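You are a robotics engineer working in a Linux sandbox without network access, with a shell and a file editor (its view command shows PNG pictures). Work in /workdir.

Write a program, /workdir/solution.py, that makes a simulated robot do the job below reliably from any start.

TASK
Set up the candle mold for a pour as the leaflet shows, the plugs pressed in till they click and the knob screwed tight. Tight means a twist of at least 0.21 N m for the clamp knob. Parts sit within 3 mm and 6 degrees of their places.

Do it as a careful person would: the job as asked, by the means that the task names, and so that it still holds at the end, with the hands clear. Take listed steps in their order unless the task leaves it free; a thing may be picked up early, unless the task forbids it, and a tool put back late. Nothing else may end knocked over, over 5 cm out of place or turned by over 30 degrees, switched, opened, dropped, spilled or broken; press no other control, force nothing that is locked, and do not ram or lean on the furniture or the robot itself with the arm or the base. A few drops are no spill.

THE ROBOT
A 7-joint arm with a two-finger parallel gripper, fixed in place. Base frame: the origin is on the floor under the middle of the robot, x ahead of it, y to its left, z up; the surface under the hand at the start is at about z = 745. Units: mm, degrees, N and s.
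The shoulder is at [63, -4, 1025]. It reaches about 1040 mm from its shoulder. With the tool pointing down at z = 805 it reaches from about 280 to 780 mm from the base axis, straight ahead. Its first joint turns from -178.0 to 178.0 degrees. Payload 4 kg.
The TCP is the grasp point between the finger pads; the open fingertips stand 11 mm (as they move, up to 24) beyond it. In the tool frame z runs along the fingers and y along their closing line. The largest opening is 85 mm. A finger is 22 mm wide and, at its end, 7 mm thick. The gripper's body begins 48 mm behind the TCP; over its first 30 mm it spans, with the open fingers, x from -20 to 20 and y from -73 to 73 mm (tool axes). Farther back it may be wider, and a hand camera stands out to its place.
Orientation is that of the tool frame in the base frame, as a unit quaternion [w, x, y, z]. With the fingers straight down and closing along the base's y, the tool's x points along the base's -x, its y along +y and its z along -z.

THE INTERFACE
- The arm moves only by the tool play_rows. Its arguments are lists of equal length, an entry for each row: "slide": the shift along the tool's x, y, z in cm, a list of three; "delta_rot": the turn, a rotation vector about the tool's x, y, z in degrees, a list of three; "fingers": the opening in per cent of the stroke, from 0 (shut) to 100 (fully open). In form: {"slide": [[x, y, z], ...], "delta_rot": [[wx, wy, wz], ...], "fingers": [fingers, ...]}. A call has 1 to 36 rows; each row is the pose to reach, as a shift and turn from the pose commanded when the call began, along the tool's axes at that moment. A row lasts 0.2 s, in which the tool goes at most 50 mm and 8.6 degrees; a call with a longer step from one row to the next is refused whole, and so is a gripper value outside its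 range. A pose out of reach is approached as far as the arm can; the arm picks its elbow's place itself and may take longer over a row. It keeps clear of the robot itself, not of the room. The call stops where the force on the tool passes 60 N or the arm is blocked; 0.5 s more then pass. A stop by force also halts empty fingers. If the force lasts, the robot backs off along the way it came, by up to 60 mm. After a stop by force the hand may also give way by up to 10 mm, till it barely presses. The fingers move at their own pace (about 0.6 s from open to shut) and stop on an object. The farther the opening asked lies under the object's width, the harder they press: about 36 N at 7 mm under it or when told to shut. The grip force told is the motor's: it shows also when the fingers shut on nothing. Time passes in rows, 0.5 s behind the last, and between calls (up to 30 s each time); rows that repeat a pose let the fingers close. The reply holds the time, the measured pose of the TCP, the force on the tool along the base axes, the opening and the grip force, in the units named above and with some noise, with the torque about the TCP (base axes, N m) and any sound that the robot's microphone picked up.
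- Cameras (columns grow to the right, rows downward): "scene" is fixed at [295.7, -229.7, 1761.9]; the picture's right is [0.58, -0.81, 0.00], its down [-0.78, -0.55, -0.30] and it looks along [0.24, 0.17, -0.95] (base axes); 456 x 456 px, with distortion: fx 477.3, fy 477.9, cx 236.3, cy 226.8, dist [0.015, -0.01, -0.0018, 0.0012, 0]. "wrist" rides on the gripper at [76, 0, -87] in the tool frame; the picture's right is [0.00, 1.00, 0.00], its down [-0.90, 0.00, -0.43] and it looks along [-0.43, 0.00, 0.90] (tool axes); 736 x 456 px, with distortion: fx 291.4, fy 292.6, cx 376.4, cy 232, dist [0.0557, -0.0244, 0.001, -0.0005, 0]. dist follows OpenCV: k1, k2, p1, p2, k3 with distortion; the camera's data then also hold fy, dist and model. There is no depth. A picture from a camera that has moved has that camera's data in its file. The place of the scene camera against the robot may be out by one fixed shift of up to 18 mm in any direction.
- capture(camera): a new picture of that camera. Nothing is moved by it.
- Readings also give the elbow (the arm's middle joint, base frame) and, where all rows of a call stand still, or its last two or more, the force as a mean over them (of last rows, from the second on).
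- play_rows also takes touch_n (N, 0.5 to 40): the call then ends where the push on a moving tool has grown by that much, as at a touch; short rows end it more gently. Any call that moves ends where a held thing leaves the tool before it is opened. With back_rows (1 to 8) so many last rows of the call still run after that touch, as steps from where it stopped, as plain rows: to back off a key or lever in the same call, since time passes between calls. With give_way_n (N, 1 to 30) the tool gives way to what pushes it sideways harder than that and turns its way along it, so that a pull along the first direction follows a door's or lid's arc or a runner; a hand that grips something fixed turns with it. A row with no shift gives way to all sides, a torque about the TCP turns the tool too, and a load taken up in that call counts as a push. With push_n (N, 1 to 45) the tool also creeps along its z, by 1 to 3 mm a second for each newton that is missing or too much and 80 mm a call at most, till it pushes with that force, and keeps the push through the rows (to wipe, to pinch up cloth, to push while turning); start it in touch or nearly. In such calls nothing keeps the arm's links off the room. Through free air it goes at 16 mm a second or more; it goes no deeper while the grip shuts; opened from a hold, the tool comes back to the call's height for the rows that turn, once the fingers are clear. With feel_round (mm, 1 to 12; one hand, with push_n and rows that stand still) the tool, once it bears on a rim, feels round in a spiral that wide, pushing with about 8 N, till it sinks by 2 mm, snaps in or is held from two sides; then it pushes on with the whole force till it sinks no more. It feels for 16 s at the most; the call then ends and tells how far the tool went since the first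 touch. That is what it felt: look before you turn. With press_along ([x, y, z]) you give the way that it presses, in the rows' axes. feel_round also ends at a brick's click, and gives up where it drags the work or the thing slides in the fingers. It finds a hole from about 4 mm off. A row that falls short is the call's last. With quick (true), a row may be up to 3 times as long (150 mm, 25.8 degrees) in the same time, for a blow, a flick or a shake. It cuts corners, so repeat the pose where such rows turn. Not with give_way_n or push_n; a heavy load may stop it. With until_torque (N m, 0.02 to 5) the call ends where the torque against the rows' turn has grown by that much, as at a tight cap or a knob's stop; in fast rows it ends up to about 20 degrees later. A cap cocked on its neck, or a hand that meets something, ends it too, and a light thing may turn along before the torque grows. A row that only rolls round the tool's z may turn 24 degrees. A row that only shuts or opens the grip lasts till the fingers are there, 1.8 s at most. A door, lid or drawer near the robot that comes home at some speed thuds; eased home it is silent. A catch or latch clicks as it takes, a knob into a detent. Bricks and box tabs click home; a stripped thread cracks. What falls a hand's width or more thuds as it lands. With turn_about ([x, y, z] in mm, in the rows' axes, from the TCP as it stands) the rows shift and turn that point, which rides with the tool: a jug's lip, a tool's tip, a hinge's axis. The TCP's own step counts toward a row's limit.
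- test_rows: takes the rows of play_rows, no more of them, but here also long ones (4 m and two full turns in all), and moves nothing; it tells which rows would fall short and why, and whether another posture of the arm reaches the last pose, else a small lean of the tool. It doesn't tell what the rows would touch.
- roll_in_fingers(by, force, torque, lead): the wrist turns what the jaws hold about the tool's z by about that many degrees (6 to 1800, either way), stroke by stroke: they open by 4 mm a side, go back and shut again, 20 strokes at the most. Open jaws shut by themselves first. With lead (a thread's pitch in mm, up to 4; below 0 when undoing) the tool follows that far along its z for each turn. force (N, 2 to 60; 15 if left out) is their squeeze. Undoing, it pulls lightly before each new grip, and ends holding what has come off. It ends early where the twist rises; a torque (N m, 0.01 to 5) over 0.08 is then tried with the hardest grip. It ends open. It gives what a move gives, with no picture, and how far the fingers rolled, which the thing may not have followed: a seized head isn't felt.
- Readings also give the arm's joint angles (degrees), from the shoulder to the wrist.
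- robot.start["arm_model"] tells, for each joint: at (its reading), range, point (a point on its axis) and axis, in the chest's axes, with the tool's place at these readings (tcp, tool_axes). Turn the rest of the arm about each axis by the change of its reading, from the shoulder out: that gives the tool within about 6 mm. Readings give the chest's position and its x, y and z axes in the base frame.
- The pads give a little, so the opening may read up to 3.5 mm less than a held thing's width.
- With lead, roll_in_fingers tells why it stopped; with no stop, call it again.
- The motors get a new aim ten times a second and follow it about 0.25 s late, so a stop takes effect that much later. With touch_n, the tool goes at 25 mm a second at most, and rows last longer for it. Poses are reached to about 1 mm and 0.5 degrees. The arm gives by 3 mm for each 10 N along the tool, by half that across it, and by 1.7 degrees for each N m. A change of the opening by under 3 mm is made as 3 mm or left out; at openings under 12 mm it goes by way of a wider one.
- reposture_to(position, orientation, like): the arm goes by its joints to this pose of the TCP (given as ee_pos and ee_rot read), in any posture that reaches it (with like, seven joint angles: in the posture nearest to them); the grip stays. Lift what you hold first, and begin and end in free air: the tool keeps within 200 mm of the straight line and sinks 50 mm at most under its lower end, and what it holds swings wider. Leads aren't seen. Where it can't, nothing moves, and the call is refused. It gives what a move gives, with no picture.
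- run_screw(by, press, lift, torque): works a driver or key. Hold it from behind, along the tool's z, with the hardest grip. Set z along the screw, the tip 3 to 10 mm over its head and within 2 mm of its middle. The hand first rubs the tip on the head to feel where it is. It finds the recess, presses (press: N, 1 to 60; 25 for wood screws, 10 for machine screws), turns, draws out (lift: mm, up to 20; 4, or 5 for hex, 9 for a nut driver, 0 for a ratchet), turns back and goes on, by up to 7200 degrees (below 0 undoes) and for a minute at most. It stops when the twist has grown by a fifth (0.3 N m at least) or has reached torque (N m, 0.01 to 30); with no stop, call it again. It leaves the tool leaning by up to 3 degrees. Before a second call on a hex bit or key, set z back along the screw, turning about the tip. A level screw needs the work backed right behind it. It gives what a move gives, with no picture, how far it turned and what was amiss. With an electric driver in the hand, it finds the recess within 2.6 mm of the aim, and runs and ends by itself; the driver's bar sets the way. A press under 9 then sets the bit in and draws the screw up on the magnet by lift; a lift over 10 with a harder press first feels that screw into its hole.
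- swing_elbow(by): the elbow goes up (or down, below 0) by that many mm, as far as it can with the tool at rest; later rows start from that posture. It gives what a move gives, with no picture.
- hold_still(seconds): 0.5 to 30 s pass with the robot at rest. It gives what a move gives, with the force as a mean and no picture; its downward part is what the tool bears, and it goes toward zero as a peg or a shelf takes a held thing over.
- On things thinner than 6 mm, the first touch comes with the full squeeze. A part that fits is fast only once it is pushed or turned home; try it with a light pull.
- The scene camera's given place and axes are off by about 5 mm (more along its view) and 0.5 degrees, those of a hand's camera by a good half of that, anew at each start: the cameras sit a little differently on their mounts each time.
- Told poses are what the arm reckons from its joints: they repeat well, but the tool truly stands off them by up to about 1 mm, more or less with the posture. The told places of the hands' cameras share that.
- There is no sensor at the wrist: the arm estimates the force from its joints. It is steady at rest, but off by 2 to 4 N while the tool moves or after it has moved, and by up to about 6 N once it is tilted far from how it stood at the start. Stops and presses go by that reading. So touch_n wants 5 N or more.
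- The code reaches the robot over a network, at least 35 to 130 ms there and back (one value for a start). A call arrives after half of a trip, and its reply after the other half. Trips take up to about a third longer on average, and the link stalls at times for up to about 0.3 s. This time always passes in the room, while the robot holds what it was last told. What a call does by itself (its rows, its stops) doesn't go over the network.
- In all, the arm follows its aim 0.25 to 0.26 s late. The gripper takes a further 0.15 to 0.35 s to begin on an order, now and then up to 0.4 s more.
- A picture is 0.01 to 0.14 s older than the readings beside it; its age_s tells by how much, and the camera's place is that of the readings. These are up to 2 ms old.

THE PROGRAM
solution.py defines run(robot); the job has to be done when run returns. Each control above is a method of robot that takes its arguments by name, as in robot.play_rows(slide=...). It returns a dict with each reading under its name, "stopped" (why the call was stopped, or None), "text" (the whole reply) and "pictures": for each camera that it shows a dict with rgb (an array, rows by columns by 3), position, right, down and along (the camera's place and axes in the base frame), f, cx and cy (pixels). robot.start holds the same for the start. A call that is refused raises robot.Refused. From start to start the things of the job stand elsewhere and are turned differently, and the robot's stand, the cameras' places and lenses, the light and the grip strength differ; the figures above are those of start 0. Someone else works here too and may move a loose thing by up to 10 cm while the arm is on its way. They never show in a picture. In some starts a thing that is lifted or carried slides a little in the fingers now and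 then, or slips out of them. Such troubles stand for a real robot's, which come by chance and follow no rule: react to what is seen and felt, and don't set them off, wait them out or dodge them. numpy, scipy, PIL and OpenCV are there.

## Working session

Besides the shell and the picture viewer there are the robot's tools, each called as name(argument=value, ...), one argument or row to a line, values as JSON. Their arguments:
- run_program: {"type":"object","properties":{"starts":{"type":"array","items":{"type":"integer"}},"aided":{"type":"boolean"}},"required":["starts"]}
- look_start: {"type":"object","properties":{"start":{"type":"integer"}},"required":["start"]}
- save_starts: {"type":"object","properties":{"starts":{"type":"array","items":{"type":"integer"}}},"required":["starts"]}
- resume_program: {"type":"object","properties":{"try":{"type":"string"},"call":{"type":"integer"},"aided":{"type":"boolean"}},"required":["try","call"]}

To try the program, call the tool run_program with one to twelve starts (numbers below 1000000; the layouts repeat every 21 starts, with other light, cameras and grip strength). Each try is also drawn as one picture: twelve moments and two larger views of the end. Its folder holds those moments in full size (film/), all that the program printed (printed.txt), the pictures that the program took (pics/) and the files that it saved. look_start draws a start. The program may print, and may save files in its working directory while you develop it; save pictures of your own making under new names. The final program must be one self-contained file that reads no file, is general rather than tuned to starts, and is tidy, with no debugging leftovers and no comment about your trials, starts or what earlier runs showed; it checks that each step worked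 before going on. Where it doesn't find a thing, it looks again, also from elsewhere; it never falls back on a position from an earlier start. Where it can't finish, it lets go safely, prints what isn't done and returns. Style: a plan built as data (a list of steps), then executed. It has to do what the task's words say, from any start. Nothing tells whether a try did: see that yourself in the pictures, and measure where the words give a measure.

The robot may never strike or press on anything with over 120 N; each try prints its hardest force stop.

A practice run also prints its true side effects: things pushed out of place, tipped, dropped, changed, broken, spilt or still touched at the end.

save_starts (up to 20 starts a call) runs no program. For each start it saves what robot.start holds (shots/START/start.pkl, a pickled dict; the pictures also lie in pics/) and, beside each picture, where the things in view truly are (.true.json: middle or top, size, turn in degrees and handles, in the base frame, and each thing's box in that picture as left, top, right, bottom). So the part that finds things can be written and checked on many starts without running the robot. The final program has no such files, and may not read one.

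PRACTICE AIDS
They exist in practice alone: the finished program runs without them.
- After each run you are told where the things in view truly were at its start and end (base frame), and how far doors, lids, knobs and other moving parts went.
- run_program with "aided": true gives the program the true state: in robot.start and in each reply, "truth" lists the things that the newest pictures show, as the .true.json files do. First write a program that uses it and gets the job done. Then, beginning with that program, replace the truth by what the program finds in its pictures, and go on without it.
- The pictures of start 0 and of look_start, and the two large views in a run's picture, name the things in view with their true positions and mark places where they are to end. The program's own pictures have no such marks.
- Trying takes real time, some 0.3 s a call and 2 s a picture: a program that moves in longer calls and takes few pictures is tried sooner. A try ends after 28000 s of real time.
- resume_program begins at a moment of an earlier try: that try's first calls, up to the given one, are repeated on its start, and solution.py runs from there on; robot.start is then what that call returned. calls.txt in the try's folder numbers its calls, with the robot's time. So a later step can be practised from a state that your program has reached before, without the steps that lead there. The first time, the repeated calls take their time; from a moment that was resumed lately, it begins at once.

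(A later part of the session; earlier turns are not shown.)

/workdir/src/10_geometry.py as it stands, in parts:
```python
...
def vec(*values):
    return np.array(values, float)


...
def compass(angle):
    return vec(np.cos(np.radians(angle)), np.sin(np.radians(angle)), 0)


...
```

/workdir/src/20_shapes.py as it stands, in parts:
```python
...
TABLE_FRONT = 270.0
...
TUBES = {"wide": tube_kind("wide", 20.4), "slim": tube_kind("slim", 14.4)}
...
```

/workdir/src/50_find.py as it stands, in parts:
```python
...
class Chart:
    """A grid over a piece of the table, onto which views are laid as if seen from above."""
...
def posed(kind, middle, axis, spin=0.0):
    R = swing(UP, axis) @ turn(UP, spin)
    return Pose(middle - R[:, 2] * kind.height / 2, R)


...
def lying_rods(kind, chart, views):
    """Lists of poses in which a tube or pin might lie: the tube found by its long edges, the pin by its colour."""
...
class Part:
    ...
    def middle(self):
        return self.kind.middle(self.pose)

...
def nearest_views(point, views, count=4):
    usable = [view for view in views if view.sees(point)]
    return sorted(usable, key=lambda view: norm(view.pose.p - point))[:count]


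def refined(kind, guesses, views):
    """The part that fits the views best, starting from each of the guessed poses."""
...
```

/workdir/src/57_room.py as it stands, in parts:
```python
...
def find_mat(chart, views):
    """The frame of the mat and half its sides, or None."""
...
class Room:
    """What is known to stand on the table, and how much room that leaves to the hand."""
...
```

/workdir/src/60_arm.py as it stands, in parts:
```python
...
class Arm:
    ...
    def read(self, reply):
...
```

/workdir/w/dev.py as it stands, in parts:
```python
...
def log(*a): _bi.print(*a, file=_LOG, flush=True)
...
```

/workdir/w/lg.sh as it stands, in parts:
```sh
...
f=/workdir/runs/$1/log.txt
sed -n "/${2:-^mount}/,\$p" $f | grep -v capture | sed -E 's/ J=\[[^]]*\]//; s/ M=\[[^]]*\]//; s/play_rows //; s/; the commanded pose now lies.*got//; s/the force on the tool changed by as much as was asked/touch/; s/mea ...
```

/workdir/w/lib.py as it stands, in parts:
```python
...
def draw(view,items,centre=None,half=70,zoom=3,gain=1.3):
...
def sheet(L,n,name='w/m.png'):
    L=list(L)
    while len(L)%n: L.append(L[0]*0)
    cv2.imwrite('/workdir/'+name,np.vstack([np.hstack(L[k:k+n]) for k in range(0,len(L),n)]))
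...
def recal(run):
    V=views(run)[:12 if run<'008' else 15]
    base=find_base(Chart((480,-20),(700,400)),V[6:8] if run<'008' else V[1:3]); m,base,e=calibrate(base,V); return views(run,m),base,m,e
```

```bash
cd /workdir && cat > w/ev.sh <<'E'
#!/bin/bash
# event view: ev.sh run [from] [width]
sed -n "/${2:-^mount}/,\$p" /workdir/runs/$1/log.txt | grep -v -E "capture|^ base|slid\?|^ keys|swing_elbow" | sed -E 's/ J=\[[^]]*\]//; s/ M=\[[^]]*\]//; s/play_rows //; s/; the commanded pose now lies.*got//; s/the force on the tool changed by as much as was asked/touch/; s/ ?mean force: \[[^]]*\]//' | grep -v -E '^  #[0-9]+ [0-9]+ .*g=[0-9.]+ *(stopped in row [0-9]+: touch|\| heard: snap)? *$' | sed -E 's/ +/ /g' | cut -c1-${3:-200}
E
chmod +x w/ev.sh; grep rescan runs/012_start35/log.txt | sed -E 's/; (wide|slim) (ring|plug)[^;]*//g; s/; (pin|knob|cross)[^;]*//g' | cut -c1-230 | head -8; w/ev.sh 012_start35 "STEP slim tube \[  0.   -54" | grep -v rescan | head -12; echo ====; w/ev.sh 012_start27 | sed -E 's/^(rescan [0-9]+ [0-9]+).*/\1/' | awk '/STEP pin/{exit} {print}'; grep keys runs/012_start27/log.txt | head -1
```

```text
rescan 17 0 pin [711.  67. 798.] t2 0.90; wide tube [619. 449. 789.] t0 0.79; wide tube [730. 535. 788.] t0 0.76; slim tube [693. 145. 789.] t0 0.75
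rescan 18 0 pin [710.  67. 798.] t2 0.89; wide tube [619. 448. 789.] t0 0.81; wide tube [730. 535. 788.] t0 0.85; slim tube [693. 145. 789.] t0 0.76; slim tube [889. 687. 763.] t88 0.67
rescan 9 9 cross [ 592. -115.  762.] t0 0.84; slim tube [693. 145. 789.] t0 0.76; slim tube [889. 687. 763.] t88 0.67; wide tube [434. 154. 780.] t0 0.81
rescan 7 11 slim tube [889. 687. 763.] t88 0.67
rescan 7 11 slim tube [889. 687. 763.] t88 0.67
rescan 7 11 slim tube [889. 687. 763.] t88 0.67
rescan 7 11 slim tube [889. 687. 763.] t88 0.67
rescan 7 11 slim tube [889. 687. 763.] t88 0.67
STEP slim tube [ 0. -54.45 0. ] calls 288 time 517.4
TROUBLE no slim tube was found that the hand can take
STEP slim tube [ 0. -54.45 0. ] calls 305 time 541.3
STEP slim tube [ 0. -54.45 0. ] calls 314 time 553.0
TROUBLE no slim tube was found that the hand can take
STEP slim tube [ 0. -54.45 0. ] calls 330 time 576.2
STEP slim tube [ 0. -54.45 0. ] calls 339 time 588.1
TROUBLE no slim tube was found that the hand can take
STEP slim tube [ 0. -54.45 0. ] calls 355 time 611.4
STEP slim tube [ 0. -54.45 0. ] calls 364 time 623.1
TROUBLE no slim tube was found that the hand can take
STEP slim tube [ 0. -54.45 0. ] calls 381 time 647.3
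====
mount [-0.58 -1.03 2.45] [ 0.13 -0.46 -0.08] base [629.89 140.37 765.94] 45.00216490971927 0.14451993729574986
rescan 18 0
STEP wide plug [54.45 0. 0. ] calls 34 time 52.8
take wide plug [445.02 113.16 754.91] pitch 10 cost 6.5
 seen [444.95 112.86 754.68] moved [-0.07 -0.3 -0.24] tilt 0.0 [0.71, 0.77]
 hold off [ 0.27 -0. 0.91] width 36.4
 in hand [-0.58 0. 0. ] 0.0 0.55 0.55
 touched at [0.47 0.68 0.94]
 sits wide plug 1 [ 0.69 -0.32 0. ] 0.0 0.58
STEP wide plug [-54.45 0. 0. ] calls 51 time 114.3
take wide plug [659.97 298.28 764.06] pitch -10 cost 6.6
 seen [660.17 298.09 764.29] moved [ 0.19 -0.19 0.23] tilt 0.0 [0.7, 0.81]
 hold off [-0.26 -0. 0.29] width 36.7
 #60 18 t=131.3 p=[655.9, 287.6, 873.6] F=[-1.6, -0.3, -0.7] w=32.5 g=0.0 stopped in row 4: the held thing left the tool; the commanded pose is now the measured one
TROUBLE the wide plug is not in the fingers
STEP wide plug [-54.45 0. 0. ] calls 60 time 131.3
rescan 17 1
STEP wide plug [-54.45 0. 0. ] calls 70 time 143.1
take wide plug [658.53 297.74 764.35] pitch -10 cost 6.6
 seen [658.43 297.57 764.6 ] moved [-0.1 -0.17 0.25] tilt 0.0 [0.7, 0.75]
 hold off [-1.14 0. 1.55] width 36.7
 in hand [ 0.35 -0. 0. ] 0.0 0.74 0.74
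 touched at [0.6 0.12 1.16]
 sits wide plug 1 [ 0.77 -0.21 0. ] 0.0 0.67
STEP slim plug [ 0. 54.45 0. ] calls 90 time 177.5
take slim plug [649.12 377.22 764.03] pitch -10 cost 6.4
 seen [649.43 377.22 764.52] moved [ 0.31 -0. 0.49] tilt 0.0 [0.72, 0.79]
 hold off [-1.01 -0. 0.13] width 19.2
TROUBLE the slim plug is not in the fingers
STEP slim plug [ 0. 54.45 0. ] calls 97 time 190.9
rescan 16 2
STEP slim plug [ 0. 54.45 0. ] calls 107 time 202.7
take slim plug [591.3 362.27 764.17] pitch -10 cost 6.4
 seen [591.27 362.07 764.45] moved [-0.03 -0.2 0.28] tilt 0.0 [0.71, 0.76]
 hold off [-1.02 -0. 0.4 ] width 25.2
 in hand [0.26 0. 0. ] 0.0 0.72 0.72
 touched at [0.89 0.14 1.51]
 sits slim plug 1 [ 1.08 -0.09 0. ] 0.0 0.56
STEP slim plug [ 0. -54.45 0. ] calls 125 time 232.9
take slim plug [753.18 285.44 764.28] pitch 10 cost 8.6
 seen [753.06 285.32 763.85] moved [-0.11 -0.12 -0.42] tilt 0.0 [0.77, 0.71]
 hold off [ 0.24 -0. 0.23] width 25.7
 in hand [-0.23 0. -0. ] 0.0 0.88 0.88
 touched at [0.94 0.06 0.81]
 sits slim plug 1 [1.24 0. 0. ] 0.0 0.69
 keys ['stopped', 'text', 'time', 'ee_pos', 'ee_rot', 'wrist_force', 'mean force', 'moment', 'gripper_width', 'grip_force', 'joint angles', 'elbow', 'chest position', 'chest axes', 'fingers rolled', 'strokes', 'pictures']
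```

```bash
cd /workdir && cat > w/v5.py <<'E'
exec(open('/workdir/w/lib.py').read())
V,base=recal('012_start35')[:2]; V=V[:25]
k=TUBES['slim']; true=posed(k,vec(426,458,762.5),compass(-93+90)); L=[]
for ax in (-3,-93):
    p=refined(k,[posed(k,vec(426,458,762.5),compass(ax))],V); print(ax,p.middle,p.pose.axis,p.score)
    if ax==-3 or p.score>best.score: best=p
for v in nearest_views(best.middle,V,3): L.append(draw(v,[(k,best.pose)],half=72,zoom=3,gain=1.0))
f=max((refined(k,[posed(k,vec(889,687,763),compass(a))],V) for a in range(0,180,30)),key=lambda p:p.score); print(f.middle,f.score)
for v in (nearest_views(f.middle,V,3)*2)[:3]: L.append(draw(v,[(k,f.pose)],half=72,zoom=3,gain=1.0))
sheet(L,3)
table=Chart((TABLE_FRONT,-600),(950,800)); room=Room(base,find_mat(table,V[1:15]),None)
ch=Chart(vec(TABLE_FRONT,base.p[1]-560),vec(base.p[0]+340,base.p[1]+560),room)
for g in lying_rods(k,ch,V[1:]): p=refined(k,g,V[1:]); print(k.middle(g[0]),g[0].axis,'->',p.middle,round(p.score,2))
E
python w/v5.py
```

```text
-3 [426.32 458.83 761.35] [ 1.   -0.05  0.  ] 0.798805141996307
-93 [425.57 459.41 763.51] [-0.09 -1.    0.02] 0.05640017772109941
[888.41 686.69 764.13] 0.6876923547120064
[426.   466.48 762.5 ] [1. 0. 0.] -> [426.   466.48 762.5 ] 0.0
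[898.   718.48 762.5 ] [-0.1   0.99 -0.  ] -> [898.   718.48 762.5 ] 0.0
[886.   692.48 762.5 ] [-0.1   0.99 -0.  ] -> [889.02 686.57 763.1 ] 0.67
[878.   744.48 762.5 ] [0. 1. 0.] -> [880.56 737.26 764.03] 0.33
[880.   722.48 762.5 ] [-0.21  0.98 -0.  ] -> [884.71 720.56 764.28] 0.6
[782.   264.48 762.5 ] [0.21 0.98 0.  ] -> [782.   264.48 762.5 ] 0.0
[810.   110.48 762.5 ] [0. 1. 0.] -> [807.12 104.02 764.75] 0.33
[786.   366.48 762.5 ] [0.1  0.99 0.  ] -> [786.21 367.56 759.93] 0.31
[784.   326.48 762.5 ] [-0.21  0.98 -0.  ] -> [781.69 340.81 764.27] 0.26
[788.   392.48 762.5 ] [-0.1   0.99 -0.  ] -> [789.21 380.32 764.69] 0.21
```

View /workdir/w/m.png

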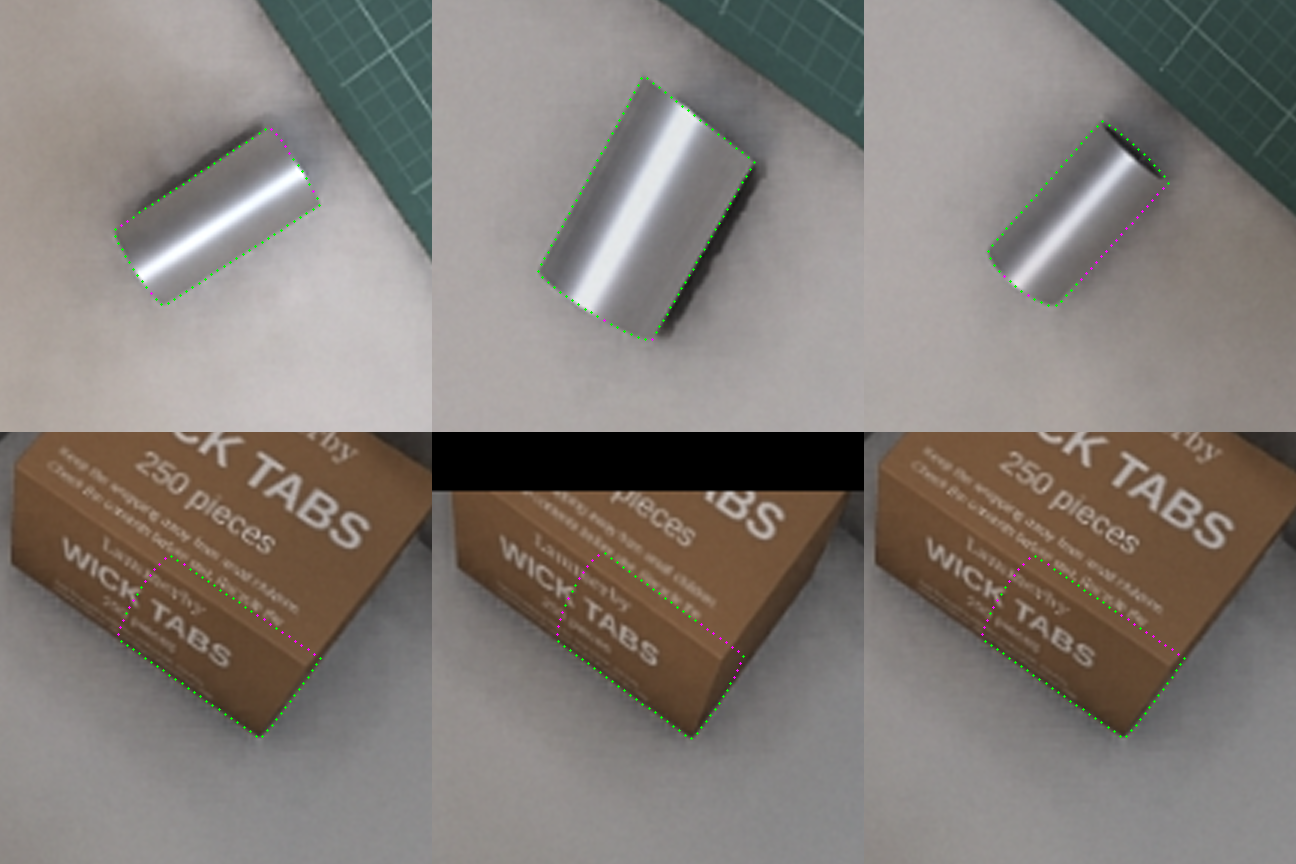

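```bash
cd /workdir && ls src w && wc -l src/* && cat w/b.sh && cat src/00_head* src/10_geometry* src/20_shapes*
```

```text
src:
00_head.py
10_geometry.py
20_shapes.py
30_camera.py
40_fit.py
50_find.py
55_survey.py
57_room.py
60_arm.py
70_plan.py
80_job.py

w:
a.py
b.sh
dev.py
e1.py
ev.py
ev.sh
explib.py
geo.py
k1.py
k2.py
k3.py
k4.py
lg.sh
lib.py
m.png
m0.png
m12.png
m18.png
m2.png
m6.png
mem.py
mont.py
mount0.npy
s0.png
survey18.pkl
t1.py
v0.py
v1.py
v2.py
v3.py
v4.py
v5.py
w0.png
   15 src/00_head.py
   99 src/10_geometry.py
  119 src/20_shapes.py
  117 src/30_camera.py
  158 src/40_fit.py
  270 src/50_find.py
   87 src/55_survey.py
  172 src/57_room.py
  166 src/60_arm.py
  186 src/70_plan.py
  460 src/80_job.py
 1849 total
#!/bin/bash
cd /workdir; cat src/*.py "$@" w/dev.py > solution.py
"""Sets up the candle mold as its leaflet shows: plugs, wick pins, tubes, centering rings,
clamp cross, clamp knob.

Everything is found with the wrist camera, by fitting models of the parts to edges in its
pictures. Units are mm, degrees and N, in the robot's base frame.
"""
import itertools
from dataclasses import dataclass, field

import cv2
import numpy as np
from scipy import ndimage
from scipy.optimize import least_squares
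from scipy.spatial.transform import Rotation

# ---------------------------------------------------------------- geometry

UP = np.array([0.0, 0.0, 1.0])


def vec(*values):
    return np.array(values, float)


def norm(v):
    return float(np.linalg.norm(v))


def unit(v):
    v = np.asarray(v, float)
    return v / np.maximum(np.linalg.norm(v, axis=-1, keepdims=True), 1e-9)


def wrap(angle, period=360.0):
    return (angle + period / 2) % period - period / 2


def bearing(v):
    """Compass angle of a vector's horizontal part, in degrees."""
    return float(np.degrees(np.arctan2(v[1], v[0])))


def compass(angle):
    return vec(np.cos(np.radians(angle)), np.sin(np.radians(angle)), 0)


def angle_between(a, b):
    return float(np.degrees(np.arccos(np.clip(unit(a) @ unit(b), -1, 1))))


def turn(axis, degrees):
    return Rotation.from_rotvec(unit(axis) * np.radians(degrees)).as_matrix()


def turn_vector(matrix):
    return Rotation.from_matrix(matrix).as_rotvec(degrees=True)


def from_turn_vector(degrees):
    return Rotation.from_rotvec(degrees, degrees=True).as_matrix()


def swing(a, b):
    """The shortest rotation that takes direction a to direction b."""
    axis = np.cross(unit(a), unit(b))
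    if norm(axis) < 1e-9:
        axis = np.cross(a, vec(0.6, 0.8, 0.0) if abs(a[2]) > 0.5 else UP)
    return turn(axis, angle_between(a, b))


class Pose:
    """A rigid frame: origin p and axes R (as columns)."""

    def __init__(self, p, R=None):
        self.p = np.array(p, float)
        self.R = np.eye(3) if R is None else np.array(R, float)

    def __mul__(self, other):
        return Pose(self.p + self.R @ other.p, self.R @ other.R)

    def inverse(self):
        return Pose(-self.R.T @ self.p, self.R.T)

    def to_world(self, points):
        return np.asarray(points, float) @ self.R.T + self.p

    def to_local(self, points):
        return (np.asarray(points, float) - self.p) @ self.R

    def shifted(self, shift):
        return Pose(self.p + shift, self.R)

    def raised(self, height):
        return self.shifted(UP * height)

    @property
    def axis(self):
        return self.R[:, 2]

    @property
    def tilt(self):
        return angle_between(self.axis, UP)

    @property
    def yaw(self):
        return bearing(swing(self.axis, UP) @ self.R[:, 0])


def spun(pose, degrees):
    return Pose(pose.p, pose.R @ turn(UP, degrees))


def backed(tool, distance):
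    return tool.shifted(-tool.axis * distance)


# ---------------------------------------------------------------- the kit

TABLE_FRONT = 270.0
TABLE_Z = 745.0
MAT_Z = 754.0


def circle(radius, z, count=48, centre=(0.0, 0.0)):
    a = np.linspace(0, 2 * np.pi, count, endpoint=False)
    return np.c_[centre[0] + radius * np.cos(a), centre[1] + radius * np.sin(a), np.full(count, z)]


def lathe(*profile, centre=(0.0, 0.0)):
    """Corner points of a convex round solid, from (radius, height) pairs."""
    return np.vstack([circle(r, z, centre=centre) for r, z in profile])


def cuboid(xs, ys, zs):
    return np.array(list(itertools.product(xs, ys, zs)), float)


@dataclass(frozen=True)
class Mark:
    """A circle on a flat face that shows as an edge in brightness."""
    radius: float
    z: float
    facing: int           # +1 on the top face, -1 on the underside
    outward: int          # +1 brighter outside, -1 darker outside


@dataclass(eq=False)
class Kind:
    """A sort of part. Its frame lies in the middle of its underside, with z along its axis."""
    family: str
    size: str
    count: int
    colour: str
    radius: float
    height: float
    solids: list                # convex pieces, as corner points
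    marks: list
    grip_radius: float          # of the cylinder that the fingers take
    grip_floor: float           # the fingertips stay above this height
    most_pitch: float           # how far the tool may lean against its axis while fitting it
    period: float = 0.0         # degrees after which it looks the same; 0 if it is round
    two_ended: bool = False
    soft: bool = False          # whether the grip squashes it
    sunk: float = 0.0           # how much of its foot is out of sight where it stands
    likely: float = 0.4         # the agreement with the views at which it may be there
    sure: float = 0.62          # and at which it is

    @property
    def name(self):
        return f"{self.size} {self.family}".strip()

    @property
    def open_width(self):
        return 2 * self.grip_radius + 13

    @property
    def hover(self):
        """How far the hand stands back from its grasp to look."""
        return self.height - self.grip_floor + 32

    def middle(self, pose):
        return pose.p + pose.axis * self.height / 2


def plug_kind(size, colour, r):
    flange, boss = lathe((r + 3.8, 0), (r + 4.6, 1), (r + 4.6, 6)), lathe((r, 6), (r, 17.7), (r - 2.3, 20))
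    marks = [Mark(4.6, 20, 1, 1), Mark(r - 2.3, 20, 1, -1)]
    return Kind("plug", size, 2, colour, r + 4.6, 20.0, [flange, boss], marks,
                grip_radius=r, grip_floor=7.0, most_pitch=10, soft=True)


def ring_kind(size, colour, r):
    rim, spigot = lathe((r + 3.85, 5.3), (r + 3.85, 16)), lathe((r - 2, 0), (r, 2.5), (r, 5.3))
    marks = [Mark(r - 3.1, 16, 1, 1), Mark(7.35, 16, 1, -1), Mark(2.1, 16, 1, 1), Mark(r - 3.1, 0, -1, 1)]
    return Kind("ring", size, 2, colour, r + 3.85, 16.0, [rim, spigot], marks,
                grip_radius=r + 3.85, grip_floor=7.0, most_pitch=25, period=90)


def tube_kind(size, r):
    marks = [Mark(radius, z, facing, outward) for z, facing in ((70, 1), (0, -1))
             for radius, outward in ((r + 0.75, 1), (r + 3.15, -1))]
    return Kind("tube", size, 2, "metal", r + 3.1, 70.0, [lathe((r + 3.1, 0), (r + 3.1, 70))], marks,
                grip_radius=r + 3.1, grip_floor=42.0, most_pitch=30, two_ended=True, sure=0.55)


def cross_kind(arm):
    ends = [lathe((8.7, 0), (8.7, 4.5), centre=arm * compass(a)[:2]) for a in (0, 90, 180, 270)]
    span = np.linspace(-arm, arm, 13)
    bars = [cuboid(span, (-4.6, 4.6), (0, 4.5)), cuboid((-4.6, 4.6), span, (0, 4.5))]
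    return Kind("cross", "", 1, "red", arm + 8.7, 16.0, [lathe((11.9, 0), (11.9, 16))] + bars + ends,
                [Mark(4.5, 16, 1, 1)], grip_radius=11.9, grip_floor=5.5, most_pitch=20, period=90)


# The mold base. Its frame lies on the plate, at the post; the wide sockets are on its x axis.
SOCKET_OFFSET = 54.45
SOCKETS = [("wide", vec(SOCKET_OFFSET, 0, 0)), ("wide", vec(-SOCKET_OFFSET, 0, 0)),
           ("slim", vec(0, SOCKET_OFFSET, 0)), ("slim", vec(0, -SOCKET_OFFSET, 0))]
SOCKET_RADIUS = {"wide": 28.0, "slim": 21.95}
SOCKET_HEIGHT = 3.6
PLATE_Z = MAT_Z + 12
PLATE_HALF = 76.0
POST_HEIGHT = 116.0
HOLDER_HEIGHT = 20.0

PLUGS = {"wide": plug_kind("wide", "orange", 20.4), "slim": plug_kind("slim", "blue", 14.4)}
RINGS = {"wide": ring_kind("wide", "orange", 20.4), "slim": ring_kind("slim", "blue", 14.4)}
TUBES = {"wide": tube_kind("wide", 20.4), "slim": tube_kind("slim", 14.4)}
PIN = Kind("pin", "", 4, "brass", 2.0, 87.0, [lathe((1, 0), (1.9, 2), (1.9, 85), (1, 87))], [],
           grip_radius=2.0, grip_floor=62.0, most_pitch=60, two_ended=True, sunk=16.0)
CROSS = cross_kind(SOCKET_OFFSET)
KNOB = Kind("knob", "", 1, "black", 16.0, 18.0, [lathe((15, 4.4), (16, 5.4), (16, 16.5), (14.6, 18)), lathe((8, 0), (8, 5))],
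            [Mark(4.2, 18, 1, 1)], grip_radius=16.0, grip_floor=6.0, most_pitch=0)
KINDS = [*PLUGS.values(), *RINGS.values(), CROSS, *TUBES.values(), PIN, KNOB]
```

```bash
cd /workdir && cat src/30_camera* src/40_fit*
```

```text
# ---------------------------------------------------------------- the hand and its camera

CAMERA = Pose(vec(76.4, 0, -86.6), turn(vec(0, 1, 0), -25.45) @ turn(UP, 90))


def fingertip_reach(opening):
    """How far the fingertips stand beyond the TCP at an opening."""
    return float(np.interp(opening, (0, 21, 32, 42.4, 54, 64.5, 75, 85.3),
                           (24, 24, 23.3, 22.1, 20.2, 17.8, 14.8, 11.1)))


def finger_boxes(opening):
    """The fingers as boxes (low corner, high corner) in the tool frame."""
    tip, y = fingertip_reach(opening), opening / 2
    left = [((-11, y, tip - 12), (11, y + 10, tip)),
            ((-11, y, tip - 38), (11, y + 15, tip - 12)),
            ((-14, y, tip - 56), (14, y + 26, tip - 38)),
            ((-20, max(y - 20, 8), -80), (20, min(y + 48, 73), tip - 52))]
    right = [((lo[0], -hi[1], lo[2]), (hi[0], -lo[1], hi[2])) for lo, hi in left]
    return left + right


HAND_BOXES = [((-20, -40, -100), (20, 40, -48)),       # palm
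              ((-58, -22, -112), (-20, 22, -62)),      # box behind the palm
              ((40, -20, -128), (108, 20, -76)),       # camera
              ((40, -48, -185), (92, 48, -125)),       # the arm's own camera housing
              ((-47, -32, -350), (47, 32, -92)),       # wrist
              ((-32, -47, -350), (32, 47, -92))]


def ramp(x, low, high):
    return np.clip((x - low) / (high - low), 0, 1)


class View:
    """A picture of the wrist camera, with the place that it was taken from."""

    def __init__(self, picture, tool, opening, mount):
        self.rgb = picture["rgb"]
        self.tool, self.opening = tool, opening
        self.focal = vec(picture["f"], picture.get("fy", picture["f"]))
        self.centre = vec(picture["cx"], picture["cy"])
        self.dist = np.array(picture.get("dist", np.zeros(5)), float)
        self.maps = {}
        self.remount(mount)

    def remount(self, mount):
        self.pose = self.tool * mount
        self.maps.pop("free", None)

    def project(self, points, pose=None):
        q = (pose or self.pose).to_local(points).astype(np.float32 if np.ndim(points) > 2 else float)
        x, y = (q[..., i] / np.maximum(q[..., 2], 1.0) for i in (0, 1))
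        k1, k2, p1, p2, k3 = self.dist.tolist()
        r2 = np.minimum(x * x + y * y, 2.8)
        k = 1 + r2 * (k1 + r2 * (k2 + r2 * k3))
        return self.centre + self.focal * np.stack([x * k + 2 * p1 * x * y + p2 * (r2 + 2 * x * x),
                                                    y * k + 2 * p2 * x * y + p1 * (r2 + 2 * y * y)], -1)

    def ray(self, pixel):
        plain = cv2.undistortPoints(((pixel - self.centre) / self.focal).reshape(-1, 1, 2), np.eye(3), self.dist)
        return unit(np.insert(plain.reshape(pixel.shape), 2, 1.0, -1) @ self.pose.R.T)

    def at_height(self, pixel, z):
        ray = self.ray(pixel)
        return self.pose.p + ray * (z - self.pose.p[2]) / min(ray[2], -1e-3)

    def scale(self, point):
        """Pixels per mm at a point."""
        return self.focal[0] / max(self.pose.to_local(point)[2], 1.0)

    def sample(self, name, pixels):
        """The values of one of the picture's maps at the pixels."""
        u, v = (np.atleast_2d(pixels[..., i]).astype(np.float32) for i in (0, 1))
        image = self.map(name)
        border = cv2.BORDER_CONSTANT if name == "free" else cv2.BORDER_REPLICATE
        values = cv2.remap(image, u, v, cv2.INTER_LINEAR, borderMode=border)
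        return values.reshape(pixels.shape[:-1] + image.shape[2:]) / np.float32(255)

    def sees(self, points):
        return self.sample("free", self.project(points)) > 0.99

    def map(self, name):
        """The smoothed picture ("rgb"), its brightness ("light"), what the hand leaves "free", or
        the share of a colour; in steps of 1/255."""
        if name not in self.maps:
            self.maps[name] = np.round(255 * self.make_map(name)).astype(np.uint16 if name in ("rgb", "light") else np.uint8)
        return self.maps[name]

    def make_map(self, name):
        if name == "free":
            return self.free_of_hand()
        rgb = self.rgb.astype(np.float32)
        if name in ("rgb", "light"):
            return cv2.GaussianBlur(rgb if name == "rgb" else rgb.mean(2), (0, 0), 0.6)
        hue, saturation, value = cv2.split(cv2.cvtColor(cv2.GaussianBlur(rgb, (0, 0), 0.8), cv2.COLOR_RGB2HSV))
        if name == "black":
            r, g, _ = cv2.split(cv2.GaussianBlur(rgb, (0, 0), 1.0))
            level = float(np.clip(np.percentile(value, 60), 100, 140))
            return (ramp(value, 0.72 * level, 0.55 * level) * ramp(saturation, 0.45, 0.3)
                    * ramp((g - r) / (g + 20), 0.13, 0.05))
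        middle, width, pale = {"orange": (24, 13, 0.42), "blue": (218, 20, 0.40), "red": (356, 16, 0.28),
                               "brass": (52, 22, 0.36), "green": (172, 30, 0.17)}[name]
        return (ramp(abs(wrap(hue - middle)), width + 5, width - 5) * ramp(saturation, pale - 0.1, pale + 0.1)
                * ramp(value * saturation, 6, 14))

    def free_of_hand(self):
        """1 where the picture shows the room, 0 where it shows the gripper or its own border."""
        free = np.zeros(self.rgb.shape[:2], np.uint8)
        free[3:-3, 3:-3] = 1
        for lo, hi in finger_boxes(self.opening) + HAND_BOXES[:1]:
            corners = cuboid((lo[0], hi[0]), (lo[1], hi[1]), (max(lo[2], -70), hi[2]))
            pixels = self.project(self.tool.to_world(corners))
            cv2.fillConvexPoly(free, cv2.convexHull(np.round(pixels).astype(np.int32)), 0)
        return cv2.erode(free, np.ones((5, 5), np.uint8))


# ---------------------------------------------------------------- fitting models to edges

STEP = 0.5      # pixels between the samples across an edge


def hulls(kind, pose, view):
    """For each convex piece, its outline: corner points (in the part's frame) and their pixels."""
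    result = []
    for solid in kind.solids:
        pixels = view.project(pose.to_world(solid))
        order = cv2.convexHull(pixels.astype(np.float32), returnPoints=False).ravel()
        result.append((solid[order], pixels[order]))
    return result


def outward(pixels):
    """Normals of the sides of a convex polygon in the picture."""
    sides = np.roll(pixels, -1, 0) - pixels
    normals = unit(np.c_[sides[:, 1], -sides[:, 0]])
    return normals * np.sign(np.sum(normals * (pixels - pixels.mean(0))))


def silhouette(kind, pose, view):
    """Points on the outline of a part as a view shows it, and the outline's normals there."""
    pieces = [(corners, pixels, outward(pixels)) for corners, pixels in hulls(kind, pose, view)]
    points, normals = [], []
    for corners, pixels, sides in pieces:
        run = np.r_[0, np.cumsum(np.linalg.norm(np.roll(pixels, -1, 0) - pixels, axis=1))]
        along = np.linspace(0, run[-1], int(np.clip(run[-1] / 2.5, 12, 160)), endpoint=False)
        i = np.clip(np.searchsorted(run, along, side="right") - 1, 0, len(corners) - 1)
        share = ((along - run[i]) / np.maximum(run[i + 1] - run[i], 1e-9))[:, None]
        spots = corners[i] + share * (np.roll(corners, -1, 0)[i] - corners[i])
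        beside = view.project(pose.to_world(spots)) + 1.2 * sides[i]
        keep = np.ones(len(spots), bool)
        for _, other, other_sides in pieces:
            if other is not pixels:
                keep &= (beside @ other_sides.T - np.sum(other * other_sides, 1)).max(1) > 0.6
        points.append(spots[keep])
        normals.append(sides[i][keep])
    return np.vstack(points), np.vstack(normals)


def circle_normals(points, pose, view):
    pixels = view.project(pose.to_world(points))
    sides = np.roll(pixels, -1, 0) - np.roll(pixels, 1, 0)
    normals = unit(np.c_[sides[:, 1], -sides[:, 0]])
    return normals * np.sign(np.sum(normals * (pixels - pixels.mean(0))))


def model_edges(kind, pose, view):
    """The edges that a view should show of a part, as (points, normals, look) groups."""
    points, normals = silhouette(kind, pose, view)
    if kind.sunk and pose.tilt < 15:
        points, normals = points[points[:, 2] > kind.sunk], normals[points[:, 2] > kind.sunk]
    groups = []
    for mark in kind.marks:
        middle = pose.to_world(vec(0, 0, mark.z))
        size = mark.radius * view.scale(middle)
        if mark.facing * pose.axis @ unit(view.pose.p - middle) > 0.2 and size > 2.5:
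            rim = circle(mark.radius, mark.z, int(np.clip(2.5 * size, 12, 100)))
            groups.append((rim, circle_normals(rim, pose, view), mark.outward))
            if mark.radius >= kind.radius:
                apart = abs(points[:, 2] - mark.z) > 1
                points, normals = points[apart], normals[apart]
    return [(points, normals, kind.colour)] + groups


def find_edges(view, pixels, normals, look, reach):
    """Searches across each model point for its edge; gives offsets in pixels and weights (0 to 1).

    look is a colour (the outline of something of that colour), "metal" (any contrast), "ridge"
    (a bright line), or +1 / -1 (brighter / darker along the normal).
    """
    pad = 8
    offsets = np.arange(-round(reach / STEP) - pad, round(reach / STEP) + pad + 1) * STEP
    across = pixels[:, None] + normals[:, None] * offsets[None, :, None]
    along = np.c_[-normals[:, 1], normals[:, 0]][:, None]
    rgb = sum(view.sample("rgb", across + k * along) for k in (-1, 0, 1)) / 3
    level = rgb.mean((1, 2))[:, None] + 25
    slope = ndimage.gaussian_filter1d(rgb, 0.7 / STEP, axis=1, order=1) / STEP
    contrast = np.sqrt((slope ** 2).mean(2)) / level
    if look == "ridge":
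        light = rgb.mean(2)
        response = (ndimage.gaussian_filter1d(light, 1.5 / STEP, axis=1)
                    - ndimage.gaussian_filter1d(light, 3.0 / STEP, axis=1)) / level
    elif look == "metal" or (look == "brass" and reach <= 2):
        response = contrast
    elif look in (1, -1):
        response = look * slope.mean(2) / level
    else:
        drop = -ndimage.gaussian_filter1d(view.sample(look, across), 1.2 / STEP, axis=1, order=1) / STEP
        response = 0.3 * drop if reach > 2 else contrast * ramp(drop, 0.02, 0.12)
    inner = response[:, pad:-pad]
    peaks = (inner >= response[:, pad - 1:-pad - 1]) & (inner > response[:, pad + 1:-pad + 1])
    nearness = 1 - 0.5 * (offsets[pad:-pad] / reach) ** 2
    best = np.argmax(np.sqrt(np.maximum(inner, 0)) * peaks * nearness, 1)
    rows = np.arange(len(best))
    before, here, after = (response[rows, best + pad + k] for k in (-1, 0, 1))
    shift = np.clip(0.5 * (after - before) / np.maximum(2 * here - before - after, 1e-9), -0.5, 0.5)
    return offsets[best + pad] + STEP * shift, ramp(here, 0.008, 0.03) * peaks[rows, best]


def match_edges(kind, pose, view, reach):
    """The model points in free view, their normals, and the offsets and weights of the edges found."""
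    found = []
    for points, normals, look in model_edges(kind, pose, view):
        points = pose.to_world(points)
        pixels = view.project(points)
        free = view.sample("free", pixels) > 0.99 if len(points) else np.zeros(0, bool)
        if free.any():
            found.append((points[free], normals[free],
                          *find_edges(view, pixels[free], normals[free], look, reach)))
    return [np.concatenate(column) for column in zip(*found)]


def agreement(kind, pose, views):
    """The share of a part's expected edges that the views show in their places."""
    shares = []
    for view in views:
        found = match_edges(kind, pose, view, 2.0)
        if found:
            shares.append(found[3] * np.exp(-0.5 * (found[2] / 0.8) ** 2))
    return float(np.concatenate(shares).mean()) if shares else 0.0


def fit(kind, pose, views, freedom=np.eye(6), reaches=(8, 5, 3, 3, 2, 1.5, 1.5)):
    """Moves a part's pose till its edges lie on those of the views.

    The rows of freedom are the allowed motions: a shift (mm) and a turn about the part's middle
    (scaled to mm at its rim).
    """
    lever = max(kind.radius, kind.height / 2)
    for reach in reaches:
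        middle = kind.middle(pose)
        normal, right = np.eye(len(freedom)) * 2.0, np.zeros(len(freedom))
        for view in views:
            found = match_edges(kind, pose, view, reach)
            if not found:
                continue
            points, normals, offsets, weights = found
            pixels = view.project(points)
            per_mm = np.stack([np.sum((view.project(points + 0.1 * e) - pixels) * normals, 1) / 0.1
                               for e in np.eye(3)], 1)
            slopes = np.c_[per_mm, np.cross(points - middle, per_mm) / lever] @ freedom.T
            weights = weights / (1 + (offsets / (0.35 * reach)) ** 2)
            normal += slopes.T @ (slopes * weights[:, None])
            right += slopes.T @ (offsets * weights)
        move = np.linalg.solve(normal, right) @ freedom
        rotation = from_turn_vector(np.degrees(move[3:] / lever))
        pose = Pose(middle + move[:3] + rotation @ (pose.p - middle), rotation @ pose.R)
    return pose


def motions(shifts=(), turns=()):
    """The freedom for fit: shifts along and turns about the given directions."""
    return np.array([np.r_[d, 0, 0, 0] for d in shifts] + [np.r_[0, 0, 0, d] for d in turns], float)
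```

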